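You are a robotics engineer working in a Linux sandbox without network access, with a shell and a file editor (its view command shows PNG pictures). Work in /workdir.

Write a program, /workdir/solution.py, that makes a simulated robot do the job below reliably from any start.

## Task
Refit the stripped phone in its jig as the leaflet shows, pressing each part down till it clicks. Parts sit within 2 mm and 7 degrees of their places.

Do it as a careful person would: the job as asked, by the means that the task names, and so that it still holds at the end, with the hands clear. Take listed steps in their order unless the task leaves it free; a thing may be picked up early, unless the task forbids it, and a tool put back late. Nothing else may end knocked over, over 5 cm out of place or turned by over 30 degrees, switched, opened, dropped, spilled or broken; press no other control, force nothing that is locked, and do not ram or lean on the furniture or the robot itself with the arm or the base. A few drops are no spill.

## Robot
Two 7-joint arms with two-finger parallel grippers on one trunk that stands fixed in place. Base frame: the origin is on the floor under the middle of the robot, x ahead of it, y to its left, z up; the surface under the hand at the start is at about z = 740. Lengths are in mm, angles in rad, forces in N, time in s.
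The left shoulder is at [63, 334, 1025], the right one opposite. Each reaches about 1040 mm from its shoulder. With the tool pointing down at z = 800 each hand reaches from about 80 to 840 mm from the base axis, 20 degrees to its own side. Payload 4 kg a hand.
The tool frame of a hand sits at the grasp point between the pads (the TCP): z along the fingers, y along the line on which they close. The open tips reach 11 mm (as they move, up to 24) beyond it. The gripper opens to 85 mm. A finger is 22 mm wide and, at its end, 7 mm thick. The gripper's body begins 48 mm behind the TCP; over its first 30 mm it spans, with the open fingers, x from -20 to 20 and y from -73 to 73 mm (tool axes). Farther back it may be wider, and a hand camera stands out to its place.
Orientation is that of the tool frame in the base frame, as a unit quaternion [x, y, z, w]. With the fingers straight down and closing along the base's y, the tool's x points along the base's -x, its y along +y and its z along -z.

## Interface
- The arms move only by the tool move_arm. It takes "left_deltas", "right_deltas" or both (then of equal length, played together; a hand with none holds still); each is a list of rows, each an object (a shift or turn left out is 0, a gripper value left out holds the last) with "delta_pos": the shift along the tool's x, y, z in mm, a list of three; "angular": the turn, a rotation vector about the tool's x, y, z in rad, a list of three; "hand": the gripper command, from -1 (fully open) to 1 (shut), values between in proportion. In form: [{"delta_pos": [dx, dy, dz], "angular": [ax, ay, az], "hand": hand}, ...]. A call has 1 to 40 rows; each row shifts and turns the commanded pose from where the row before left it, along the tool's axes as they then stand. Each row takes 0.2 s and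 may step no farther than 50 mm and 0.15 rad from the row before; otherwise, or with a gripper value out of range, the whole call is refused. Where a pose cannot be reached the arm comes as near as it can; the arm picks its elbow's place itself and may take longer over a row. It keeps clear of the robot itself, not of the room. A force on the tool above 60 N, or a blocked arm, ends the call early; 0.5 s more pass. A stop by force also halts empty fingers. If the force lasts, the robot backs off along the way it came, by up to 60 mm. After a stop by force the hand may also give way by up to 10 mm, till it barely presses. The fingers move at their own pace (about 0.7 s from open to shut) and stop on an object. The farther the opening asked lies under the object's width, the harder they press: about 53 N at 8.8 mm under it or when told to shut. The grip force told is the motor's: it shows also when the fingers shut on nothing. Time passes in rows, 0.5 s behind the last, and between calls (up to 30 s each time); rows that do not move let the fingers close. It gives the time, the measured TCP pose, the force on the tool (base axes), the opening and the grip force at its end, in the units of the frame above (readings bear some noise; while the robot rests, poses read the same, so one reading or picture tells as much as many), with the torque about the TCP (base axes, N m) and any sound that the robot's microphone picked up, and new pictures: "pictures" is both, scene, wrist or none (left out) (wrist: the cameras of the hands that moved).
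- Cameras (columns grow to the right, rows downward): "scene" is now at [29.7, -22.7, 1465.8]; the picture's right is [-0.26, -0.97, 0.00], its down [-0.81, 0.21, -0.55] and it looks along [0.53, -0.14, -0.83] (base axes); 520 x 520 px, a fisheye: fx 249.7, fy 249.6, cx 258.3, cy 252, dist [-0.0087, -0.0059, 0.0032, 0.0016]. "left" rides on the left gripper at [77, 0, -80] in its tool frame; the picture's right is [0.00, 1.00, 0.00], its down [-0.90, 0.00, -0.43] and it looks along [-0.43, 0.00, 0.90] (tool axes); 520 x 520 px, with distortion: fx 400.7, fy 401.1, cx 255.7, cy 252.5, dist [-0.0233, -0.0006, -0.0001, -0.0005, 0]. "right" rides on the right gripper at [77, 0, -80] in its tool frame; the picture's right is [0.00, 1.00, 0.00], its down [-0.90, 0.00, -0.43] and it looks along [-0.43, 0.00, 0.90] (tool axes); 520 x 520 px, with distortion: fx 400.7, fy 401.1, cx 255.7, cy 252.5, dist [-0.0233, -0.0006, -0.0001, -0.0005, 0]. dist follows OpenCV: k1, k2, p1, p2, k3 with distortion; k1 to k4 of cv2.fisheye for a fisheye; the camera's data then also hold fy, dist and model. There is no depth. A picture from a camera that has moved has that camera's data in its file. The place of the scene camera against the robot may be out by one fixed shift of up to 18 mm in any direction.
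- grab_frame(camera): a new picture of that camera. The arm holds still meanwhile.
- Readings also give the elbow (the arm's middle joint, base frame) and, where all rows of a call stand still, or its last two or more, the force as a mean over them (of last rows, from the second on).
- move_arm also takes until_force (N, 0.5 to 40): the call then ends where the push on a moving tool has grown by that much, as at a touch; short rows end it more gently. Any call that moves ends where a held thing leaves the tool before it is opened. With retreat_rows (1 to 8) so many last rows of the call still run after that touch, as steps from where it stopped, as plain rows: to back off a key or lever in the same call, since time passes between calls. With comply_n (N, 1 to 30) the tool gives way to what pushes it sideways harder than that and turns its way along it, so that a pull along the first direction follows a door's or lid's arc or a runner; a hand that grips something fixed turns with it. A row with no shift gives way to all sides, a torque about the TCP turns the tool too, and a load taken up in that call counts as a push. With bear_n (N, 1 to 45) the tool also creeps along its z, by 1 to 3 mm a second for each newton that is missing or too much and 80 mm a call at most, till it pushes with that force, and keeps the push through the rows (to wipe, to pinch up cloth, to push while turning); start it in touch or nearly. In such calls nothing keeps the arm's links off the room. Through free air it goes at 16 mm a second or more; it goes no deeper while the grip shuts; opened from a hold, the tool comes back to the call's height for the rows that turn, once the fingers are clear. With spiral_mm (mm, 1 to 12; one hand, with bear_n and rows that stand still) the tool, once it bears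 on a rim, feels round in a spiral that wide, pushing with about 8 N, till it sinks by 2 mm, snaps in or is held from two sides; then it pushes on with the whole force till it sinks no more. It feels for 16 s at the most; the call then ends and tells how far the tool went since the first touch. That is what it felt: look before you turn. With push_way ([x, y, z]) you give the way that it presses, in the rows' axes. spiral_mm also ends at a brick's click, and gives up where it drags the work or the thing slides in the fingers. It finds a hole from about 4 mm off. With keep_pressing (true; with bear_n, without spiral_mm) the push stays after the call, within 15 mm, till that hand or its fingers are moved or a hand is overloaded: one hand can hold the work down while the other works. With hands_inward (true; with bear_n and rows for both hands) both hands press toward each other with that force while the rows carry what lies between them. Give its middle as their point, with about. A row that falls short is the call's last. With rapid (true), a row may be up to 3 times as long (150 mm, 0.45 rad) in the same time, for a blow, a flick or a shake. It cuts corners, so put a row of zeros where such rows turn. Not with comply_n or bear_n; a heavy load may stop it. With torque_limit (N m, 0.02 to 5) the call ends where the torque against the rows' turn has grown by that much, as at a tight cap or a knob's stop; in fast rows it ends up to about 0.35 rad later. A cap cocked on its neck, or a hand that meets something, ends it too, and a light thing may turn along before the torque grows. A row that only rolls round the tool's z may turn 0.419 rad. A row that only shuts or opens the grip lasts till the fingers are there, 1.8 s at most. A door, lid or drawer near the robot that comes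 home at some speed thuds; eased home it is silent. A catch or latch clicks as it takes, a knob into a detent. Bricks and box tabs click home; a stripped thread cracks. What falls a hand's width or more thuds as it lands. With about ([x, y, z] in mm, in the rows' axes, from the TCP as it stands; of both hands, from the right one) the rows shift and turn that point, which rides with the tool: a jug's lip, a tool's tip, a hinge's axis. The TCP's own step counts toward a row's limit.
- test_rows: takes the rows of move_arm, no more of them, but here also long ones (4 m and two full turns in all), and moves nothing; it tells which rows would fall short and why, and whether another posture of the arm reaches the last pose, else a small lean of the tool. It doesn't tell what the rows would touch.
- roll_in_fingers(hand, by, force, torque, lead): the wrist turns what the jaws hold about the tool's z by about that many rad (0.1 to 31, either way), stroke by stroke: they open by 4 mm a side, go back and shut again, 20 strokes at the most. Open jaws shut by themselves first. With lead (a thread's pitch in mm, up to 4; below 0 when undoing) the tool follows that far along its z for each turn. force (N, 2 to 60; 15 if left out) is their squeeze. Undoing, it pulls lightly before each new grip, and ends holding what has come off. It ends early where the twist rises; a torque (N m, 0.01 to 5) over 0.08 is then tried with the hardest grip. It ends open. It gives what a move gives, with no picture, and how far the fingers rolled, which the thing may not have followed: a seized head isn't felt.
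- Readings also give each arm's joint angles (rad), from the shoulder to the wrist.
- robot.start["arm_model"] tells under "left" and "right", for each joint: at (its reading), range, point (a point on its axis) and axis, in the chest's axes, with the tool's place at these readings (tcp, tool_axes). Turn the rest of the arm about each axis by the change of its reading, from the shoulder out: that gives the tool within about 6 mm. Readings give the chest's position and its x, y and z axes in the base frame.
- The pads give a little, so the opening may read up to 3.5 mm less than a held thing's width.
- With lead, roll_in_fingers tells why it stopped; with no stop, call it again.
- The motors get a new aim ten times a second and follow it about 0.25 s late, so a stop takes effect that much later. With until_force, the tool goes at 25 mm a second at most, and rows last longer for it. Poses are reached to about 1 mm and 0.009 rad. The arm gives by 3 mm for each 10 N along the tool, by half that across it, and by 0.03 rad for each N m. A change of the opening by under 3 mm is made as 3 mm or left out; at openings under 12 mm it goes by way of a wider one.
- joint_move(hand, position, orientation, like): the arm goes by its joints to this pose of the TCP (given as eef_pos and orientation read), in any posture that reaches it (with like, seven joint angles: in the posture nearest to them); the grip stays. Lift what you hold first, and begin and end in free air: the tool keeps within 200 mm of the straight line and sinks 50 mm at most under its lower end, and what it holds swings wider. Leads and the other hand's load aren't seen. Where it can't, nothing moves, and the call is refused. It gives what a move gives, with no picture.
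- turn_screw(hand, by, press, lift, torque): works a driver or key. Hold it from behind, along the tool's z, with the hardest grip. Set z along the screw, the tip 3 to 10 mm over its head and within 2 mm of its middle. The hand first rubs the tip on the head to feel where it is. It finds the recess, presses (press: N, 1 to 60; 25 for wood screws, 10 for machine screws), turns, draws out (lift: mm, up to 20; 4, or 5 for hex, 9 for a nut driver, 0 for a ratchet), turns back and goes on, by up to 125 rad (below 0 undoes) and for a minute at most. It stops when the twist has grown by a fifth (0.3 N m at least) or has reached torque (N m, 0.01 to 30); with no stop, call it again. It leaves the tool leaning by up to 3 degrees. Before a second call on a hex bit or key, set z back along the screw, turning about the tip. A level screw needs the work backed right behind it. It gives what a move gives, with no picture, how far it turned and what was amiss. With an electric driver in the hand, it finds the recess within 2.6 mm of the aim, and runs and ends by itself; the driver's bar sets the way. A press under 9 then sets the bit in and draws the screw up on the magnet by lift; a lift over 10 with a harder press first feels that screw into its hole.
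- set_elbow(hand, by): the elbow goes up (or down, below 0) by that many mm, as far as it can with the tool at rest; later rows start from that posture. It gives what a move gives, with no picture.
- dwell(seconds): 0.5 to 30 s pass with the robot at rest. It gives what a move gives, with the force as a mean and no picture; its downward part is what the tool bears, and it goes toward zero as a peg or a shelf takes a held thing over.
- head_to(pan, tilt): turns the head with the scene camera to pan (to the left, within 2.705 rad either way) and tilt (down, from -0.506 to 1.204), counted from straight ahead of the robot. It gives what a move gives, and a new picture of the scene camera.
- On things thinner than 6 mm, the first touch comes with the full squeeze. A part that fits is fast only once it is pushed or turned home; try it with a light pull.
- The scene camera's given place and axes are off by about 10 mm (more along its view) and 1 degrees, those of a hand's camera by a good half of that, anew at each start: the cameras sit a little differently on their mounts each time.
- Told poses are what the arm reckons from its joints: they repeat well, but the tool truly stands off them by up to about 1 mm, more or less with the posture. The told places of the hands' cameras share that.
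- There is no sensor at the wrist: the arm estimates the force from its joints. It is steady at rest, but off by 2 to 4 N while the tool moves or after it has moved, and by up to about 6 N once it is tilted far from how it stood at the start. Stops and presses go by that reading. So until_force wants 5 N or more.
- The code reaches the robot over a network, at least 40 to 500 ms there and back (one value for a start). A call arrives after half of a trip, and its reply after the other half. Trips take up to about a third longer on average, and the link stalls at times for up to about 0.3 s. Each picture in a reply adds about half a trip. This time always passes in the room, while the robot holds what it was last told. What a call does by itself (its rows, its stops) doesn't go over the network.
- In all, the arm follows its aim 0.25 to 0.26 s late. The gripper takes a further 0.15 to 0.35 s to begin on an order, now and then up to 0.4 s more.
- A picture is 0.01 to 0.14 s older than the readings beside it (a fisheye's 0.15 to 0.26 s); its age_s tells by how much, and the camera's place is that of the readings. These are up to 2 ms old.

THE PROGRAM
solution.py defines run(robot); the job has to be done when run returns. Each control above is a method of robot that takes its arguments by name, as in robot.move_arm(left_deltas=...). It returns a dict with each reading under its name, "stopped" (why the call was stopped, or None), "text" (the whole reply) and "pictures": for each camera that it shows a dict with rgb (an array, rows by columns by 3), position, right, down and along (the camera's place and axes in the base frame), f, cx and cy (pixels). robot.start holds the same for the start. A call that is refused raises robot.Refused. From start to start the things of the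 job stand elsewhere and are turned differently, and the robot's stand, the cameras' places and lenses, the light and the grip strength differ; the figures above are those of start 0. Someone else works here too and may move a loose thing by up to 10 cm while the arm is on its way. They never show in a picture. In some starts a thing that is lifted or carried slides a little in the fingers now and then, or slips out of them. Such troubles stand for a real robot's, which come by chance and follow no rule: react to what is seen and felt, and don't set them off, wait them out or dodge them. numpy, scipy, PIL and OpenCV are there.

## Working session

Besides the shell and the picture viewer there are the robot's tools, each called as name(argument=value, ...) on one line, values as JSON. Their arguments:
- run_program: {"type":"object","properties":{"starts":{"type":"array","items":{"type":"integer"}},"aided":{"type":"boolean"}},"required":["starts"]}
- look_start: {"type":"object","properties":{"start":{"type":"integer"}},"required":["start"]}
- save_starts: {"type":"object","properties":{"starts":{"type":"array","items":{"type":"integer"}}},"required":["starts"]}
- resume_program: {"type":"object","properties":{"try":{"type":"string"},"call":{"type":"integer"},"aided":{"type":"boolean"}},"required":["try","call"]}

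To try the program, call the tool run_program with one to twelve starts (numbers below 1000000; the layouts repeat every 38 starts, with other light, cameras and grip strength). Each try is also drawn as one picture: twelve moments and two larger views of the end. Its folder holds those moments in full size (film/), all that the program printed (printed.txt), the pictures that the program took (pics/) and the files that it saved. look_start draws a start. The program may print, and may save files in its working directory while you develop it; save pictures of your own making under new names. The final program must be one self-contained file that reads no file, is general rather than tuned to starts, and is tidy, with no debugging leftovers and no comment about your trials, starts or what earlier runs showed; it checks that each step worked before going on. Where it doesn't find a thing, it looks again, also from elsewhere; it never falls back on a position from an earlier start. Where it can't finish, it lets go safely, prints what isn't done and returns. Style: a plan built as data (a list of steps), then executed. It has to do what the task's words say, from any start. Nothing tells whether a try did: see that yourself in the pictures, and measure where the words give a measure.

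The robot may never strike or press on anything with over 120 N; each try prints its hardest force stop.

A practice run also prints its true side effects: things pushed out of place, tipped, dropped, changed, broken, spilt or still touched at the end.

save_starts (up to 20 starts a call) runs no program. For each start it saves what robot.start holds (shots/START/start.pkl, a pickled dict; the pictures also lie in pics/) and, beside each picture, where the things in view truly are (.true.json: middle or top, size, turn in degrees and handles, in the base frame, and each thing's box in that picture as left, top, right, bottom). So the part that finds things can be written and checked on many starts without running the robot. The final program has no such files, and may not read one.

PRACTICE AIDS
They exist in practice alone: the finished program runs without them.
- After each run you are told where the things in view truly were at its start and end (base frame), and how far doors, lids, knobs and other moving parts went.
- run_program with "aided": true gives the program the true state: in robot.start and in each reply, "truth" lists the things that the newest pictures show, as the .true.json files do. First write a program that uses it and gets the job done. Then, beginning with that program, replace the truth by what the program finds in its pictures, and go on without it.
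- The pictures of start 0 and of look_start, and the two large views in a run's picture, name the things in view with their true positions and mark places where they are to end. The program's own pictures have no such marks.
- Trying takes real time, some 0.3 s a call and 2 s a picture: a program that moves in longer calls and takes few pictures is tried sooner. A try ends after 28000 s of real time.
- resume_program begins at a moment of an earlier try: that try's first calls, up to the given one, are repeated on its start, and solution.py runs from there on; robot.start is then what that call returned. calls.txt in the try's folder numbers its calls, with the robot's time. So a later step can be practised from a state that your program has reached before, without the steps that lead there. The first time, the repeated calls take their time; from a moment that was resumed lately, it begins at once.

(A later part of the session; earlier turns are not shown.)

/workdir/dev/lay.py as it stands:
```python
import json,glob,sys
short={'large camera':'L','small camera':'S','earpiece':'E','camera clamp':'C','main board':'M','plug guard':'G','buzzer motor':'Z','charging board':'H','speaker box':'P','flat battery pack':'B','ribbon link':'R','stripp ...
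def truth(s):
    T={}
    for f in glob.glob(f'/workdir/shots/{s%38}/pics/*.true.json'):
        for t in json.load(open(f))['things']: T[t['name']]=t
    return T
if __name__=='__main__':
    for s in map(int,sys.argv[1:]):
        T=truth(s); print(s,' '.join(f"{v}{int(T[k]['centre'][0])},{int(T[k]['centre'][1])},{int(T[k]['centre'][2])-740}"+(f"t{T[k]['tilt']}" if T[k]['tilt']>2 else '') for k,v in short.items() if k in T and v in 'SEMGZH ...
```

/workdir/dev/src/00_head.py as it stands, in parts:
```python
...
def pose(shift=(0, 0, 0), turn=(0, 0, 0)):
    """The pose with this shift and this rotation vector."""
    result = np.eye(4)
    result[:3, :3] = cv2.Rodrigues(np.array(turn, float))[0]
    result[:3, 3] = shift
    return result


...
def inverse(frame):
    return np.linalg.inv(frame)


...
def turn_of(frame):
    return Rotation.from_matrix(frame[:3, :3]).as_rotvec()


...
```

```bash
cd /workdir; python3 dev/lay.py $(seq 0 37); cat dev/mont.py dev/v1.py dev/g1.py dev/g3.py; python3 -c "
import json
d=json.load(open('shots/25/pics/000_scene.true.json'))
print(d.keys())
for t in d['things']: print(json.dumps(t)[:400])
"
```

```text
0 S591,257,8 E480,76,2 M621,344,7 G524,-41,3 Z501,38,2 H547,-162,7 ph626,45,22
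1 S627,152,10 E710,5,2 M509,432,2 G630,456,3 Z699,170,2 H443,-100,5t12 ph626,45,22
2 S566,284,8 E670,287,14t47 M428,146,2 G615,152,3 Z743,-107,2 H385,-181,2 ph626,-5,22
3 S638,137,3 E542,51,2 M437,254,2 G873,341,3 Z462,-60,2 H696,146,2 ph676,-5,22
4 S763,78,3 E594,51,2 M535,-38,2 G889,329,3 Z724,188,2 H599,-131,7t18 ph676,45,22
5 S506,-8,3 E645,385,2 M826,236,2 G474,-37,3 H464,-314,6t15 ph676,-5,22
6 S599,218,8 E664,288,2 M495,131,2 G488,-107,3 Z740,-87,2 H619,-306,7 ph626,-55,22
7 S721,132,3 E510,306,2 M476,33,2 G718,37,3 Z714,-87,2 H868,-256,2 ph626,-5,22
8 S590,453,3 E635,287,7 M713,121,2 G532,-12,3 Z711,-36,2 H624,-155,7 ph626,45,22
9 S445,27,3 E533,-3,2 M522,388,2 G555,191,3 Z773,-16,2 H702,-91,7 ph626,45,22
10 S722,147,3 E561,347,2 M467,233,7 G439,31,3 Z406,-199,2 H514,-39,2 ph626,-5,22
11 S505,30,3 E494,218,7 M474,-20,2 G490,160,8 Z709,15,2 H707,-156,2 ph626,-55,22
12 S723,156,3 E544,204,7 M719,73,2 G534,9,3 Z697,-177,2 H533,-288,7 ph626,-5,22
13 S594,425,3 M553,111,2 Z661,-285,7 H667,-236,7 ph676,-5,22
14 S441,130,3 E427,68,2 M471,-18,2 G799,315,3 Z789,-242,2 H484,-152,6t14 ph626,-5,22
15 S720,209,8 E849,-115,2 M732,253,6t10 G792,13,3 Z658,-463,7 H610,-384,7 ph726,-105,22
16 S643,60,5t18 E687,80,2 M716,-78,2 G513,-16,3 Z565,75,2 H482,-123,2 ph626,-55,22
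17 S570,175,8 E485,208,7 M528,293,5t9 G595,352,3 Z773,-326,7t29 H624,-253,7 ph676,-55,22
18 S535,-131,3 E684,357,2 M481,-73,2 Z581,-294,7 H704,-88,2 ph626,-55,22
19 S388,235,3 E709,20,2 M568,175,6t10 G738,52,3 Z649,-318,7 H540,-145,12t17 ph626,-5,22
20 S855,333,3 E510,224,2 M867,258,2 G462,366,3 Z565,-80,7 H559,-326,2 ph626,45,22
21 S589,100,3 E464,320,2 M537,70,2 G547,401,3 Z609,-245,7 H477,-56,2 ph676,95,22
22 S748,92,3 E564,482,2 M538,350,2 G418,120,3 Z516,71,2 H725,21,2 ph626,45,22
23 S729,0,3 E436,259,2 M539,410,2 G509,206,3 Z737,-195,2t180 H616,-305,7 ph626,-5,22
24 S476,244,3 E614,397,2 M735,364,2 G562,160,8 Z738,-143,2 H731,-236,2 ph626,-5,22
25 S711,45,3 E517,198,2 M630,292,7 G499,120,3 Z571,-316,7 H514,-12,2 ph626,45,22
26 S491,180,3 E748,250,2 M494,315,5t10 G559,363,8 Z491,99,2 H865,-128,2 ph626,95,22
27 S540,46,3 E792,289,2 M493,266,7 G768,246,3 Z534,159,2 H419,-99,2 ph626,-5,22
28 E528,-51,2 M438,270,7 G496,18,3 Z711,27,2 H714,-180,8t24 ph626,-5,22
29 S640,402,3 E734,-39,2 M665,225,7t14 G824,321,3 Z725,13,2 H610,-254,7 ph626,-5,22
30 S787,-87,3 E727,135,2 M891,287,2 G559,-4,3 Z555,49,2 H654,-183,7t15 ph676,-5,22
31 S778,21,3 E522,261,7 M761,102,2 G752,284,3 Z751,-302,7 H456,-202,2 ph676,-5,22
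32 S766,-45,3 E585,202,7 M902,205,2 G523,64,3 Z603,-316,7 H596,-267,7 ph676,-5,22
33 S736,116,3 E481,249,2 M689,362,2 G531,147,3 Z750,45,2 H463,-166,2 ph676,-5,22
34 S750,97,3 E638,323,7 M454,70,2 G661,349,11t43 Z484,-3,2 H600,-334,2 ph626,45,22
35 S797,422,3 E703,158,2 M570,277,7 G453,360,3 Z494,18,2 H566,-96,7 ph626,95,22
36 S579,146,3 E709,81,2 M421,62,2 G537,52,3 Z517,112,2 H528,-57,2 ph626,-5,22
37 E742,171,2 M485,325,2 G468,-7,3 Z690,-230,7 H532,-60,2 ph626,45,22
import sys,cv2,numpy as np
def mont(ims,n,out,scale=1.0,rot=False):
    ims=[cv2.resize(np.rot90(i,2).copy() if rot else i,None,fx=scale,fy=scale,interpolation=cv2.INTER_CUBIC if scale>1 else cv2.INTER_AREA) for i in ims]
    h=max(i.shape[0] for i in ims); w=max(i.shape[1] for i in ims)
    W=np.zeros((h*((len(ims)+n-1)//n),w*n,3),np.uint8)
    for k,i in enumerate(ims): W[k//n*h:k//n*h+i.shape[0],k%n*w:k%n*w+i.shape[1]]=i
    cv2.imwrite(out,W[...,::-1])
exec(open('/workdir/dev/lib.py').read())
L=pickle.load(open(sys.argv[1],'rb'))
print([(i,p['tag']) for i,p in enumerate(L)])
if len(sys.argv)>2: mont([L[int(i)]['rgb'] for i in sys.argv[3:]],int(sys.argv[2]),'pics/a.png',1.0,True)
exec(open('/workdir/dev/lib.py').read())
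def calib(raws,ph0):
    cam=Camera(); cam.gain=matgain(raws); pics=[Picture(p,cam,p.get('opening',85)) for p in raws]
    seens=[]
    for p in pics:
        sc,f=Chart([p],ph0,(220,140),1.0).spot(PHONE,1,tuple(np.arange(-4,5)*0.012))[0]
        s0=inverse(p.frame)@f
        v,m=adjust([(p,PHONE)],lambda v:[s0@nudge(v)],[4,4,4,.01,.01,.02],(9,6,4,3,2,2)); best=(m[0],s0@nudge(v)); print(round(sc,2),end='/')
        seens.append(best[1]); print(round(best[0],2),end=" ")
    from scipy.optimize import least_squares
    P=PHONE.edges[0][::20]
    def res(x): return np.r_[np.concatenate([(carry(inverse(p.told@nudge(x[:6]))@ph0@nudge(x[6:]),P)-carry(s,P)).ravel() for p,s in zip(pics,seens)]),x[8]*3]
    x=least_squares(res,np.zeros(12),x_scale=[1,1,1,.01,.01,.01]*2).x
    v,m=adjust([(p,PHONE) for p in pics],lambda v:[inverse(p.told@nudge((x+v)[:6]))@ph0@nudge((x+v)[6:]) for p in pics],[2,2,2,.01,.01,.01,2,2,.1,.01,.01,.01],(3,2,2,1.5))
    x=x+v; print(x*[1,1,1,1e3,1e3,1e3,1,1,1,1e3,1e3,1e3],m); cam.offset=nudge(x[:6]); return cam,ph0@nudge(x[6:])
if __name__=='__main__':
    D={}
    for run,side,ph in (('007_start23','right',(626,-5)),('008_start23','left',(626,-5)),('006_start8','right',(626,45))):
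        L=[p for p in pickle.load(open(f'runs/{run}/log.pkl','rb')) if p['side']==side]
        R=[p for p in L if p['tag'].startswith('ph')]
        if len(R)>6: R=R[::3]
        D[run]=calib(R,flat(*ph,760,-PI/2)); 
    pickle.dump({k:(c.offset,c.gain,p) for k,(c,p) in D.items()},open('dev/cams.pkl','wb'))
exec(open('/workdir/dev/lib.py').read())
def fingers(raws,cam):
    pics=[Picture(p,cam,p['opening']) for p in raws]; views=[(p,Fingers(p.opening)) for p in pics]; F0=inverse(CAMERA_MOUNT@cam.offset)
    v,m=adjust(views,lambda v:[F0@pose((0,0,20))@nudge(v)@pose((0,0,-20))]*len(views),[3,3,3,.004,.004,.006],(16,12,8,5,3,2,1.5)); cam.fingers=F0@pose((0,0,20))@nudge(v)@pose((0,0,-20))
    print(v*[1,1,1,1e3,1e3,1e3],m); return views
if __name__=='__main__':
    L=pickle.load(open('runs/006_start8/log.pkl','rb')); H=[p for p in L if p['tag'].startswith('hand')]
    for p,w in zip(H,[85.1,68.1,51.3,34,21.2,13.1,8.5,5.3,0,20.7,85.1]): p['opening']=w
    c=np.load('dev/c8.npy'); cam=Camera(); cam.offset=pose(c[3:],c[:3])
    for ks in ((0,),(1,),(2,),(3,),(4,),(0,2),(0,2,4)): views=fingers([H[k] for k in ks],cam)
    ims=[]
    for p,s in views:
        for sg in (-1,1):
            s=Fingers(p.opening); k=s.edges[0][:,1]*sg>0; s.edges=tuple(e[k] for e in s.edges); ims.append(overlay(p,s,cam.fingers,62,4,.6))
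    mont(ims,3,'pics/a.png',1,True)
dict_keys(['time_s', 'things'])
{"name": "large camera", "centre": [767.0, 244.0, 755.0], "size": [15.0, 15.0, 6.0], "yaw": -94.0, "tilt": 0, "foot_top_z": [752.0, 758.0]}
{"name": "small camera", "centre": [711.0, 45.0, 743.0], "size": [12.0, 12.0, 6.0], "yaw": -15.0, "tilt": 0, "foot_top_z": [740.0, 746.0]}
{"name": "earpiece", "centre": [517.0, 198.0, 742.0], "size": [7.0, 18.0, 5.0], "yaw": -23.0, "tilt": 0, "foot_top_z": [740.0, 745.0]}
{"name": "main board", "centre": [630.0, 292.0, 747.0], "size": [36.0, 36.0, 4.0], "yaw": 144.0, "tilt": 0, "foot_top_z": [745.0, 749.0], "box": [240, 225, 253, 234]}
{"name": "plug guard", "centre": [499.0, 120.0, 743.0], "size": [11.0, 19.0, 5.0], "yaw": -161.0, "tilt": 0, "foot_top_z": [740.0, 745.0]}
{"name": "buzzer motor", "centre": [571.0, -316.0, 747.0], "size": [18.0, 9.0, 5.0], "yaw": -149.0, "tilt": 0, "foot_top_z": [745.0, 750.0]}
{"name": "charging board", "centre": [514.0, -12.0, 742.0], "size": [26.0, 26.0, 4.0], "yaw": 29.0, "tilt": 0, "foot_top_z": [740.0, 744.0], "box": [312, 274, 321, 282]}
{"name": "speaker box", "centre": [526.0, -286.0, 755.0], "size": [24.0, 20.0, 6.0], "yaw": -97.0, "tilt": 0, "foot_top_z": [752.0, 757.0], "box": [386, 290, 394, 299]}
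{"name": "flat battery pack", "centre": [609.0, -200.0, 754.0], "size": [64.0, 54.0, 5.0], "yaw": -97.0, "tilt": 0, "foot_top_z": [752.0, 757.0], "box": [362, 260, 380, 279]}
{"name": "ribbon link", "centre": [672.0, -238.0, 754.0], "size": [95.0, 12.0, 5.0], "yaw": -97.0, "tilt": 0, "foot_top_z": [752.0, 757.0], "box": [369, 253, 392, 265]}
{"name": "beige module board", "centre": [588.0, -228.0, 746.0], "size": [190.0, 210.0, 12.0], "yaw": -97.0, "tilt": 0, "foot_top_z": [740.0, 752.0], "box": [344, 248, 401, 315]}
{"name": "stripped phone", "centre": [626.0, 45.0, 762.0], "size": [156.0, 74.0, 13.0], "yaw": -90.0, "tilt": 0, "foot_top_z": [756.0, 769.0], "box": [286, 232, 331, 260]}
{"name": "grey module board", "centre": [716.0, 308.0, 746.0], "size": [180.0, 170.0, 12.0], "yaw": -94.0, "tilt": 0, "foot_top_z": [740.0, 752.0], "box": [223, 198, 279, 235]}
{"name": "refit leaflet", "centre": [845.0, -68.0, 873.0], "size": [420.0, 193.0, 265.0], "yaw": -92.0, "tilt": 0, "foot_top_z": [740.0, 1005.0], "box": [290, 145, 418, 250]}
```

look_start(start=8)

```text
time: 0.0
left_eef_pos: [491.0, 232.9, 1017.8]
left_orientation: [0.0, 1.0, 0.0, 0.001]
left_contact_force: [0.0, 0.0, 0.0]
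left_moment: [0.0, 0.0, 0.0]
left_opening: 85.1
left_grip_force: 0.1
left_joint angles: [-0.349, 0.48, -0.88, 1.51, 0.375, 1.328, 2.576]
left_elbow: [236.0, 402.0, 1400.1]
right_eef_pos: [491.4, -231.8, 1006.2]
right_orientation: [-0.001, 1.0, 0.0, 0.001]
right_contact_force: [0.0, 0.0, 0.0]
right_moment: [0.0, 0.0, 0.0]
right_opening: 85.1
right_grip_force: 0.1
right_joint angles: [-0.443, 0.578, -1.096, 1.531, 0.522, 1.353, 2.443]
right_elbow: [258.9, -435.0, 1379.9]
chest position: [-0.0, -0.0, 1024.8]
chest axes: [[1.0, 0.0, 0.0], [0.0, 1.0, 0.0], [0.0, 0.0, 1.0]]
head pan, tilt: [-0.073, 0.742]
pictures: runs/015_start8/pics/000_scene.png, runs/015_start8/pics/000_right.png, runs/015_start8/pics/000_left.png
```

View /workdir/runs/015_start8/pics/000_scene.png

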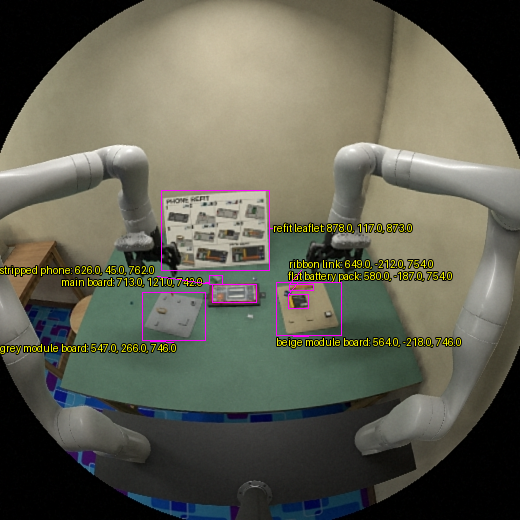

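```bash
cd /workdir; python3 dev/v1.py runs/006_start8/log.pkl; python3 dev/v1.py runs/007_start23/log.pkl; python3 dev/v1.py runs/014_start25/log.pkl;  python3 dev/v1.py runs/005_start8/log_e2.pkl; for s in $(seq 0 37); do python3 - <<E
import sys; sys.path.insert(0,'dev')
from lay import truth
T=truth($s)
print($s, *[(k[:5],T[k]['centre'][:2],T[k]['yaw']) for k in ('stripped phone','grey module board','beige module board','refit leaflet') if k in T])
E
done
```

```text
[(0, 'hand-1'), (1, 'hand-0.6'), (2, 'hand-0.2'), (3, 'hand0.2'), (4, 'hand0.5'), (5, 'hand0.7'), (6, 'hand0.8'), (7, 'hand0.9'), (8, 'hand1'), (9, 'hand0.5'), (10, 'hand-1'), (11, 'ph0'), (12, 'ph0'), (13, 'ph0'), (14, 'ph0'), (15, 'ph0'), (16, 'ph0'), (17, 'ph-0.8'), (18, 'ph-1.57'), (19, 'ph-1.57'), (20, 'ph-1.57'), (21, 'ph-1.57'), (22, 'ph-1.57'), (23, 'ph-1.57'), (24, 'ph-2.4'), (25, 'ph-3.14'), (26, 'ph-3.14'), (27, 'ph-3.14'), (28, 'ph-3.14'), (29, 'ph-3.14'), (30, 'ph-3.14'), (31, 'ph-4.0'), (32, 'ph-4.7'), (33, 'ph-4.7'), (34, 'ph-4.7'), (35, 'touch1'), (36, 'touch0.2'), (37, 'touch-0.4'), (38, 'touch-1')]
[(0, 'phone'), (1, 'phone'), (2, 'phone'), (3, 'phone'), (4, 'buzzer motor'), (5, 'buzzer motor'), (6, 'buzzer motor'), (7, 'charging board'), (8, 'charging board'), (9, 'charging board'), (10, 'speaker box'), (11, 'speaker box'), (12, 'speaker box'), (13, 'flat battery pack'), (14, 'flat battery pack'), (15, 'flat battery pack'), (16, 'ribbon link'), (17, 'ribbon link'), (18, 'ribbon link'), (19, 'beige module board'), (20, 'beige module board'), (21, 'beige module board'), (22, 'phone'), (23, 'phone'), (24, 'phone'), (25, 'phone'), (26, 'large camera'), (27, 'large camera'), (28, 'large camera'), (29, 'small camera'), (30, 'small camera'), (31, 'earpiece'), (32, 'earpiece'), (33, 'earpiece'),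 (34, 'earpiece'), (35, 'camera clamp'), (36, 'camera clamp'), (37, 'camera clamp'), (38, 'camera clamp'), (39, 'main board'), (40, 'main board'), (41, 'main board'), (42, 'main board'), (43, 'plug guard'), (44, 'plug guard'), (45, 'plug guard'), (46, 'grey module board'), (47, 'grey module board'), (48, 'grey module board'), (49, 'hand85'), (50, 'hand40'), (51, 'hand12'), (52, 'hand85'), (53, 'hand40'), (54, 'hand12')]
[(0, 'pressed flat battery pack'), (1, 'pressed flat battery pack'), (2, 'pressed flat battery pack'), (3, 'pre ribbon link'), (4, 'held ribbon link'), (5, 'over ribbon link'), (6, 'in ribbon link'), (7, 'done ribbon link'), (8, 'pressed ribbon link'), (9, 'pressed ribbon link'), (10, 'pressed ribbon link'), (11, 'pre plug guard'), (12, 'held plug guard'), (13, 'over plug guard'), (14, 'over plug guard'), (15, 'in plug guard'), (16, 'done plug guard'), (17, 'pressed plug guard'), (18, 'phone'), (19, 'phone')]
[(0, 'leaf-40'), (1, 'leaf10'), (2, 'leaf110'), (3, 'leaf250'), (4, 'phone'), (5, 'phone'), (6, 'phone'), (7, 'phone'), (8, 'phone'), (9, 'plug guard'), (10, 'buzzer motor'), (11, 'charging board'), (12, 'speaker box'), (13, 'flat battery pack'), (14, 'ribbon link'), (15, 'large camera'), (16, 'small camera'), (17, 'earpiece'), (18, 'camera clamp'), (19, 'main board')]
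0 ('strip', [626.0, 45.0], -90.0) ('grey ', [565.0, 262.0], -65.0) ('beige', [486.0, -184.0], -78.0)
1 ('strip', [626.0, 45.0], -90.0) ('grey ', [611.0, 291.0], -90.0) ('beige', [537.0, -210.0], -93.0)
2 ('strip', [626.0, -5.0], -90.0) ('grey ', [608.0, 286.0], -92.0) ('beige', [552.0, -245.0], -123.0)
3 ('strip', [676.0, -5.0], -90.0) ('beige', [636.0, -239.0], -74.0)
4 ('strip', [676.0, 45.0], -90.0) ('grey ', [643.0, 333.0], -84.0) ('beige', [604.0, -229.0], -73.0)
5 ('strip', [676.0, -5.0], -90.0) ('grey ', [656.0, 243.0], -88.0) ('beige', [571.0, -264.0], -85.0)
6 ('strip', [626.0, -55.0], -90.0) ('grey ', [637.0, 153.0], -93.0) ('beige', [539.0, -298.0], -101.0)
7 ('strip', [626.0, -5.0], -90.0) ('grey ', [616.0, 240.0], -90.0) ('beige', [587.0, -294.0], -121.0)
8 ('strip', [626.0, 45.0], -90.0) ('grey ', [547.0, 266.0], -103.0) ('beige', [564.0, -218.0], -86.0) ('refit', [878.0, 117.0], -86.0)
9 ('strip', [626.0, 45.0], -90.0) ('grey ', [724.0, 323.0], -70.0) ('beige', [641.0, -193.0], -64.0)
10 ('strip', [626.0, -5.0], -90.0) ('grey ', [541.0, 248.0], -91.0) ('beige', [659.0, -233.0], -87.0)
11 ('strip', [626.0, -55.0], -90.0) ('grey ', [543.0, 218.0], -113.0) ('beige', [666.0, -328.0], -89.0)
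12 ('strip', [626.0, -5.0], -90.0) ('grey ', [549.0, 273.0], -117.0) ('beige', [538.0, -261.0], -77.0)
13 ('strip', [676.0, -5.0], -90.0) ('beige', [590.0, -261.0], -83.0)
14 ('strip', [626.0, -5.0], -90.0) ('grey ', [616.0, 240.0], -90.0) ('beige', [534.0, -249.0], -87.0) ('refit', [845.0, 78.0], -93.0)
15 ('strip', [726.0, -105.0], -90.0) ('grey ', [640.0, 181.0], -92.0) ('beige', [695.0, -378.0], -100.0)
16 ('strip', [626.0, -55.0], -90.0) ('grey ', [583.0, 218.0], -86.0) ('beige', [543.0, -318.0], -102.0)
17 ('strip', [676.0, -55.0], -90.0) ('grey ', [526.0, 162.0], -122.0) ('beige', [663.0, -309.0], -84.0)
18 ('strip', [626.0, -55.0], -90.0) ('grey ', [627.0, 170.0], -118.0) ('beige', [509.0, -284.0], -94.0)
19 ('strip', [626.0, -5.0], -90.0) ('grey ', [491.0, 228.0], -120.0) ('beige', [608.0, -224.0], -93.0)
20 ('strip', [626.0, 45.0], -90.0) ('grey ', [627.0, 269.0], -86.0) ('beige', [521.0, -161.0], -99.0) ('refit', [853.0, -74.0], -70.0)
21 ('strip', [676.0, 95.0], -90.0) ('grey ', [682.0, 340.0], -74.0) ('beige', [690.0, -159.0], -77.0)
22 ('strip', [626.0, 45.0], -90.0) ('grey ', [672.0, 286.0], -85.0) ('beige', [626.0, -216.0], -90.0)
23 ('strip', [626.0, -5.0], -90.0) ('grey ', [630.0, 230.0], -89.0) ('beige', [601.0, -247.0], -105.0) ('refit', [906.0, 102.0], -85.0)
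24 ('strip', [626.0, -5.0], -90.0) ('grey ', [618.0, 227.0], -85.0) ('beige', [523.0, -285.0], -106.0)
25 ('strip', [626.0, 45.0], -90.0) ('grey ', [716.0, 308.0], -94.0) ('beige', [588.0, -228.0], -97.0) ('refit', [845.0, -68.0], -92.0)
26 ('strip', [626.0, 95.0], -90.0) ('grey ', [584.0, 375.0], -68.0) ('beige', [588.0, -192.0], -103.0)
27 ('strip', [626.0, -5.0], -90.0) ('grey ', [574.0, 248.0], -119.0) ('beige', [495.0, -247.0], -88.0) ('refit', [868.0, -41.0], -98.0)
28 ('strip', [626.0, -5.0], -90.0) ('grey ', [512.0, 236.0], -102.0) ('beige', [619.0, -266.0], -83.0)
29 ('strip', [626.0, -5.0], -90.0) ('grey ', [581.0, 206.0], -75.0) ('beige', [615.0, -226.0], -82.0)
30 ('strip', [676.0, -5.0], -90.0) ('grey ', [620.0, 274.0], -101.0) ('beige', [654.0, -283.0], -75.0)
31 ('strip', [676.0, -5.0], -90.0) ('grey ', [602.0, 265.0], -67.0) ('beige', [679.0, -294.0], -82.0)
32 ('strip', [676.0, -5.0], -90.0) ('grey ', [548.0, 235.0], -115.0) ('beige', [610.0, -245.0], -86.0)
33 ('strip', [676.0, -5.0], -90.0) ('grey ', [673.0, 228.0], -86.0) ('beige', [698.0, -294.0], -76.0)
34 ('strip', [626.0, 45.0], -90.0) ('grey ', [627.0, 321.0], -60.0) ('beige', [617.0, -169.0], -86.0)
35 ('strip', [626.0, 95.0], -90.0) ('grey ', [634.0, 331.0], -87.0) ('beige', [667.0, -131.0], -92.0)
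36 ('strip', [626.0, -5.0], -90.0) ('grey ', [605.0, 272.0], -85.0) ('beige', [555.0, -278.0], -117.0)
37 ('strip', [626.0, 45.0], -90.0) ('grey ', [605.0, 299.0], -96.0) ('beige', [586.0, -251.0], -121.0)
```

```bash
cd /workdir; python3 - <<'E'
exec(open('dev/lib.py').read())
for s in (0,1,5,8,15,23,30):
    d=pickle.load(open(f'shots/{s}/start.pkl','rb'))
    if s==0: print(list(d.keys())); print({k:v for k,v in d['pictures']['left'].items() if k!='rgb'})
    for side in ('left','right'):
        T=pose(d[side+'_eef_pos']); T[:3,:3]=Rotation.from_quat(d[side+'_orientation']).as_matrix()
        p=d['pictures'][side]; C=pose(p['position']); C[:3,:3]=np.c_[p['right'],p['down'],p['along']]
        M=inverse(T)@C; print(s,side,M[:3,3],np.round(M[:3,2],4).tolist(),p['f'],p['rgb'].shape,d[side+'_eef_pos'],d[side+'_elbow'],d[side+'_joint angles'])
E
grep -n "heard" runs/014_start25/printed.txt | head; head -c 1500 runs/014_start25/calls.txt; tail -n 5 runs/014_start25/calls.txt; ls runs/014_start25; cat dev/parts.py dev/refine.py
```

```text
['stopped', 'text', 'time', 'left_eef_pos', 'left_orientation', 'left_contact_force', 'left_moment', 'left_opening', 'left_grip_force', 'left_joint angles', 'left_elbow', 'right_eef_pos', 'right_orientation', 'right_contact_force', 'right_moment', 'right_opening', 'right_grip_force', 'right_joint angles', 'right_elbow', 'chest position', 'chest axes', 'head pan, tilt', 'pictures', 'arm_model']
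{'position': array([ 468.4,  312. , 1071.6]), 'right': array([ 0.,  1., -0.]), 'down': array([ 0.9 , -0.  ,  0.43]), 'along': array([ 0.43, -0.  , -0.9 ]), 'f': 400.7, 'cx': 255.7, 'cy': 252.5, 'fy': 401.1, 'dist': array([-0.02, -0.  , -0.  , -0.  ,  0.  ]), 'model': 'radial', 'age_s': 0.074}
0 left [ 76.24   1.5  -79.95] [-0.431, -0.0015, 0.9024] 400.7 (520, 520, 3) [544.8, 310.5, 991.8] [262.0, 187.8, 1366.0] [0.648, 0.613, 1.052, 1.463, -0.536, 1.374, -2.712]
0 right [ 78.4  -0.6 -79.8] [-0.4308, -0.0011, 0.9025] 400.7 (520, 520, 3) [443.1, -122.2, 1042.8] [211.9, -325.0, 1416.9] [0.079, 0.377, -0.606, 1.473, 0.216, 1.358, 2.445]
1 left [ 77.    1.7 -80.3] [-0.4301, 0.0, 0.9028] 400.7 (520, 520, 3) [463.3, 283.4, 1021.1] [183.8, 394.2, 1422.0] [-0.424, 0.347, -0.737, 1.616, 0.241, 1.272, 2.787]
1 right [ 77.7   -1.24 -79.6 ] [-0.4304, -0.0005, 0.9026] 400.7 (520, 520, 3) [526.5, -133.3, 1014.4] [290.0, -333.9, 1377.1] [0.01, 0.588, -0.691, 1.286, 0.365, 1.393, 2.459]
5 left [ 75.3  -0.8 -80.2] [-0.4306, -0.0007, 0.9025] 400.7 (520, 520, 3) [479.0, 256.2, 993.3] [206.9, 364.1, 1418.1] [-0.187, 0.374, -0.501, 1.623, 0.19, 1.194, 2.786]
5 right [ 77.7    1.56 -79.8 ] [-0.4303, -0.0017, 0.9027] 400.7 (520, 520, 3) [495.3, -223.7, 1013.5] [251.1, -408.9, 1391.0] [-0.356, 0.525, -0.951, 1.496, 0.433, 1.344, 2.512]
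8 left [ 76.14  -1.5  -79.95] [-0.4302, -0.0002, 0.9028] 400.7 (520, 520, 3) [491.0, 232.9, 1017.8] [236.0, 402.0, 1400.1] [-0.349, 0.48, -0.88, 1.51, 0.375, 1.328, 2.576]
8 right [ 76.34   1.35 -79.85] [-0.431, 0.0001, 0.9024] 400.7 (520, 520, 3) [491.4, -231.8, 1006.2] [258.9, -435.0, 1379.9] [-0.443, 0.578, -1.096, 1.531, 0.522, 1.353, 2.443]
15 left [ 77.    -1.31 -80.  ] [-0.4306, 0.002, 0.9025] 400.7 (520, 520, 3) [539.5, 63.3, 1095.6] [290.0, 251.1, 1368.8] [0.354, 0.62, -0.356, 0.866, 0.204, 1.682, 2.519]
15 right [ 76.14   0.6  -79.75] [-0.4295, 0.0006, 0.9031] 400.7 (520, 520, 3) [502.0, -375.4, 1025.9] [222.0, -248.9, 1405.0] [0.506, 0.433, 0.922, 1.525, -0.349, 1.354, -2.697]
23 left [ 78.3   1.  -80.1] [-0.4303, 0.001, 0.9027] 400.7 (520, 520, 3) [512.3, 181.1, 992.6] [273.1, 367.0, 1386.1] [-0.138, 0.55, -0.749, 1.447, 0.379, 1.293, 2.503]
23 right [ 76.4  -1.4 -79.8] [-0.4297, 0.0007, 0.903] 400.7 (520, 520, 3) [439.2, -135.0, 1067.1] [205.0, -339.9, 1420.0] [-0.019, 0.361, -0.716, 1.44, 0.237, 1.428, 2.445]
30 left [ 77.8  -1.4 -80.1] [-0.4308, -0.0009, 0.9025] 400.7 (520, 520, 3) [493.5, 227.0, 1012.8] [223.9, 362.8, 1410.9] [-0.162, 0.417, -0.579, 1.515, 0.232, 1.279, 2.695]
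30 right [ 75.64   0.7  -80.05] [-0.4307, -0.0007, 0.9026] 400.7 (520, 520, 3) [495.9, -223.9, 988.9] [269.7, -429.9, 1376.2] [-0.407, 0.599, -1.063, 1.548, 0.536, 1.311, 2.419]
7:  top F25 z=5.8 [-0.4  0.2] ['heard: snap']
16:  top F14 z=7.1 [0.2 0.4] ['heard: snap, pop']
34:  foot F6 z=2.2 [ 0.4  -0.22] ['heard: snap']
1 12.7 s joint_move
2 25.1 s joint_move
3 25.4 s grab_frame
4 25.7 s grab_frame
5 27.1 s move_arm
6 31.4 s move_arm
7 32.6 s move_arm
8 34.5 s move_arm
9 34.7 s grab_frame
10 36.0 s move_arm
11 37.1 s move_arm
12 38.4 s move_arm
13 39.4 s move_arm
14 40.5 s move_arm
15 40.7 s grab_frame
16 43.5 s move_arm
17 44.5 s move_arm
18 45.6 s move_arm
19 45.8 s grab_frame
20 46.0 s grab_frame
21 48.6 s move_arm
22 50.2 s move_arm
23 52.0 s move_arm
24 53.8 s move_arm
25 55.1 s move_arm
26 56.0 s move_arm
27 56.2 s grab_frame
28 57.4 s move_arm
29 60.4 s move_arm
30 61.6 s move_arm
31 62.7 s move_arm
32 62.9 s grab_frame
33 64.1 s move_arm
34 65.2 s move_arm
35 67.1 s move_arm
36 68.2 s move_arm
37 69.3 s move_arm
38 69.5 s grab_frame
39 72.5 s move_arm
40 74.1 s move_arm
41 75.4 s move_arm
42 75.5 s grab_frame
43 76.5 s move_arm
44 78.4 s move_arm
45 78.6 s grab_frame
46 81.1 s move_arm
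47 82.8 s move_arm
48 84.5 s move_arm
49 86.2 s move_arm
50 87.5 s move_arm
51 88.4 s move_arm
52 88.6 s grab_frame
53 89.8 s move_arm
54 92.5 s move_arm
55 93.8 s move_arm
56 97.6 s move_arm
57 98.5 s move_arm
58 99.6 s move_arm
59 99.9 s grab_frame
60 101.0 s move_arm
61 102.2 s move_arm
62 103.8 s move_arm
63 104.9 s move_arm
64 106.1 s move_arm
65 106.3 s grab_frame
66 110.3 s move_arm
67 111.4 s move_arm
68 112.5 s move_arm
69 112.7 s grab_frame
70 114.8 s move_arm
71 115.9 s move_arm
72 116.1 s grab_frame
73 117.9 s move_arm
74 119.4 s move_arm
75 121.3 s move_arm
76 123.2 s move_arm
77 124.5 s m706 926.4 s move_arm
707 926.6 s grab_frame
708 927.6 s move_arm
709 935.5 s move_arm
710 935.7 s grab_frame
calls.txt
film
film.png
log.pkl
pics
printed.txt
solution.py
exec(open('/workdir/dev/sec.py').read().split("if __name__")[0])
CAMS=pickle.load(open('/workdir/dev/cams.pkl','rb'))
def partviews():
    V={}
    for run,side in (('007_start23','right'),('008_start23','left')):
        cam=Camera(); cam.offset,cam.gain,ph=CAMS[run]; sh=ph[:3,3]-[626,-5,760]
        for p in pickle.load(open(f'/workdir/runs/{run}/log.pkl','rb')):
            t=[t for t in p['truth'] or [] if t['name']==p['tag']]
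            if p['side']==side and t:
                t=t[0]; V.setdefault(p['tag'],([],flat(t['centre'][0]+sh[0],t['centre'][1]+sh[1],t['foot_top_z'][0],math.radians(t['yaw'])),t))[0].append(Picture(p,cam,85))
    return V
if __name__=='__main__':
    V=partviews(); print({k:len(v[0]) for k,v in V.items()}); ims=[]
    for n in sys.argv[1:]:
        pics,f,t=V[n]; w,h=t['size'][0]+8,t['size'][1]+8; S=min(520/w,330/h)
        pics=sorted(pics,key=lambda p:norm((p.frame[:3,3]-f[:3,3])[:2]))
        for p in (pics[0],pics[-1]): ims.append(ticks(((ortho(p,f,w,h,S,t['size'][2])/255.)**.75*255).astype(np.uint8),w,h,S,5 if w>30 else 2))
    mont(ims,4,'pics/a.png')
exec(open('/workdir/dev/parts.py').read().split("if __name__=='__main__':\n    V")[0])
SH={'large camera':LARGE_CAMERA,'small camera':SMALL_CAMERA,'earpiece':EARPIECE,'camera clamp':CLAMP,'main board':MAIN_BOARD,'plug guard':PLUG_GUARD,'buzzer motor':BUZZER,'charging board':CHARGING_BOARD,'speaker box':SPEAKER,'flat battery pack':BATTERY,'ribbon link':RIBBON,'grey module board':GREY_BOARD,'beige module board':BEIGE_BOARD}
def report(S,obs):
    """obs: (picture, seen). per straight edge: outward offset and height change"""
    G={}; P,A=S.edges[:2]
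    for p,seen in obs:
        pts,n,t,w,st=find_edges(p,S,seen,1.5)
        for q,nn,tt,ww,ss in zip(pts,n,t,w,st):
            if ss<.4 or ww<1: continue
            a=A[norm(P-q).argmin()]; out=np.array([a[1],-a[0],0]); f=lambda d:p.pixels(carry(seen,q+d))@nn
            ax=int(abs(out[1])>.5); key=('xy'[ax]+'+-'[int(out[ax]<0)],round(q[ax],1),round(q[2],1)) if abs(out[ax])>.999 else ('r',0,round(q[2],1))
            G.setdefault(key,[]).append(((f(out*.1)-f(0))*10,(f(UP*.1)-f(0))*10,tt-f(0)))
    o=[]
    for k,r in sorted(G.items(),key=lambda kv:(-kv[0][2],kv[0][0],kv[0][1])):
        r=np.array(r)
        if len(r)>=8: x=np.linalg.solve(r[:,:2].T@r[:,:2]+np.diag([.1,3]),r[:,:2].T@r[:,2]); o.append(f'{k[0]}{k[1]}@{k[2]}:{x[0]:+.2f},{x[1]:+.2f}')
    print('  ',' '.join(o))
def colours(S,obs):
    g=S.low+S.size*np.mgrid[0.02:1:0.02,0.02:1:0.02].reshape(2,-1).T; i,h=S.top(g); C={}
    same=np.all([S.top(g+d)[0]==i for d in ((.6,0),(-.6,0),(0,.6),(0,-.6))],0)&(i>=0)
    for p,seen in obs:
        X=np.c_[g,h][same]; ok=~S.solids.hide(X,inverse(seen)[:3,3],-.1)&~p.behind_hand(carry(seen,X),1); c=sample(p.image,p.pixels(carry(seen,X)))
        for col in S.colours:
            k=ok&np.array([S.pieces[j].colour==col for j in i[same]])
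            if k.any(): C.setdefault(col,[]).append(tuple(np.median(c[k],0).astype(int).tolist()))
    return C
if __name__=='__main__':
    V=partviews(); ims=[]
    for n,(pics,f,t) in V.items():
        if n=='buzzer motor' or 'module' in n: continue
        S=SH[n]; v,m=adjust([(p,S) for p in pics],lambda v:[inverse(p.frame)@f@nudge(v) for p in pics],[2,2,1,.005,.005,.03],(6,4,3,2,1.5)); f=f@nudge(v)
        obs=[]
        for p in pics:
            s=inverse(p.frame)@f; d,_=adjust([(p,S)],lambda d:[s@pose(d)],[.3,.3,.03],(2,1.5)); obs.append((p,s@pose(d)))
        print(n,v[:3],m); report(S,obs); print('  ',colours(S,obs))
        for p,s in obs[:2]: h=max(32,norm(S.size)*1.9); ims.append(overlay(p,S,s,h,150/h))
    mont(ims,6,'pics/a.png')
```

```bash
cd /workdir; python3 - <<'E'
exec(open('dev/lib.py').read())
for run in ('007_start23','008_start23','006_start8','013_start25'):
    L=pickle.load(open(f'runs/{run}/log.pkl','rb'))
    for side in ('left','right'):
        Ms=[]
        for p in L:
            if p['side']!=side: continue
            T=pose(p['tcp']); T[:3,:3]=p['R']; C=pose(p['position']); C[:3,:3]=np.c_[p['right'],p['down'],p['along']]
            M=inverse(T)@C; Ms.append(np.r_[M[:3,3],turn_of(inverse(CAMERA_MOUNT)@M)*1000])
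        if Ms: Ms=np.array(Ms); print(run,side,len(Ms),Ms.mean(0),Ms.std(0)); print(Ms[::max(1,len(Ms)//6),:3].round(1).tolist())
C=pickle.load(open('dev/cams.pkl','rb'))
for k,(o,g,p) in C.items(): print(k,o[:3,3],turn_of(o)*1000,g,p[:3,3])
E
```

```text
007_start23 left 27 [ 78.33  -0.82 -80.44   1.65   0.91  -0.88] [0.18 0.59 0.33 0.78 0.55 0.68]
[[78.4, -1.0, -80.0], [78.4, -1.7, -80.3], [78.1, -1.5, -80.2], [78.4, -0.3, -80.7], [78.4, -0.6, -80.6], [78.3, 1.0, -80.5], [78.4, -0.8, -80.6]]
007_start23 right 28 [ 77.22   0.29 -80.05   0.42   0.64  -0.57] [1.06 0.98 0.54 1.22 1.25 0.61]
[[78.4, -0.4, -79.9], [77.8, -0.7, -80.5], [77.5, 1.2, -80.0], [75.6, 0.8, -79.2], [78.3, -1.0, -80.2], [77.3, 1.7, -79.8], [78.1, -0.4, -80.9]]
008_start23 left 25 [ 76.67  -0.23 -80.03   0.51   0.21  -0.27] [1.11 1.38 0.42 1.01 1.05 0.71]
[[75.6, 1.7, -80.2], [75.9, 1.5, -79.6], [75.5, 0.3, -79.4], [75.9, 1.3, -79.6], [75.5, -0.7, -79.0], [75.8, -1.1, -80.3], [78.2, -1.8, -79.9]]
008_start23 right 11 [ 77.32   0.03 -80.42   0.16  -0.38  -0.37] [0.85 0.87 0.55 1.29 0.97 0.88]
[[78.5, -0.6, -79.8], [78.0, 1.0, -79.9], [76.7, 1.8, -80.0], [75.5, 0.4, -79.5], [76.0, 1.2, -80.0], [77.8, -0.5, -80.9], [77.6, -0.6, -80.9], [77.6, -0.6, -80.9], [77.6, -0.6, -80.9], [77.6, -0.6, -80.9], [77.6, -0.6, -80.9]]
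006_start8 right 39 [ 77.17   0.37 -79.78   0.49   0.37   0.12] [0.98 1.07 0.32 1.47 1.17 0.57]
[[76.9, 1.3, -79.6], [76.7, 1.3, -79.7], [76.1, 1.3, -80.1], [78.3, 0.5, -79.6], [78.4, -0.9, -79.8], [77.2, -1.4, -79.9], [78.5, 0.4, -79.9]]
013_start25 right 15 [ 77.06   0.47 -79.83   0.54  -0.04  -0.26] [0.66 1.2  0.22 0.94 0.67 0.62]
[[78.2, 0.6, -79.9], [77.0, -1.3, -79.5], [76.9, -1.4, -80.0], [77.3, 1.3, -79.9], [77.2, 1.5, -79.8], [77.4, 1.5, -80.2], [76.9, 1.3, -79.6], [75.1, 0.2, -79.5]]
007_start23 [-3.84  1.27 -2.99] [ -9.2    0.98 -15.33] [1.03 1.04 0.98] [626.28  -6.69 759.82]
008_start23 [-3.67  2.92  0.36] [ 7.25 -5.06 -6.83] [1.06 1.08 1.04] [624.21  -3.71 759.95]
006_start8 [-3.5   2.32 -0.36] [-0.14 -7.45 -1.68] [1.08 1.16 1.21] [625.12  45.49 764.65]
```

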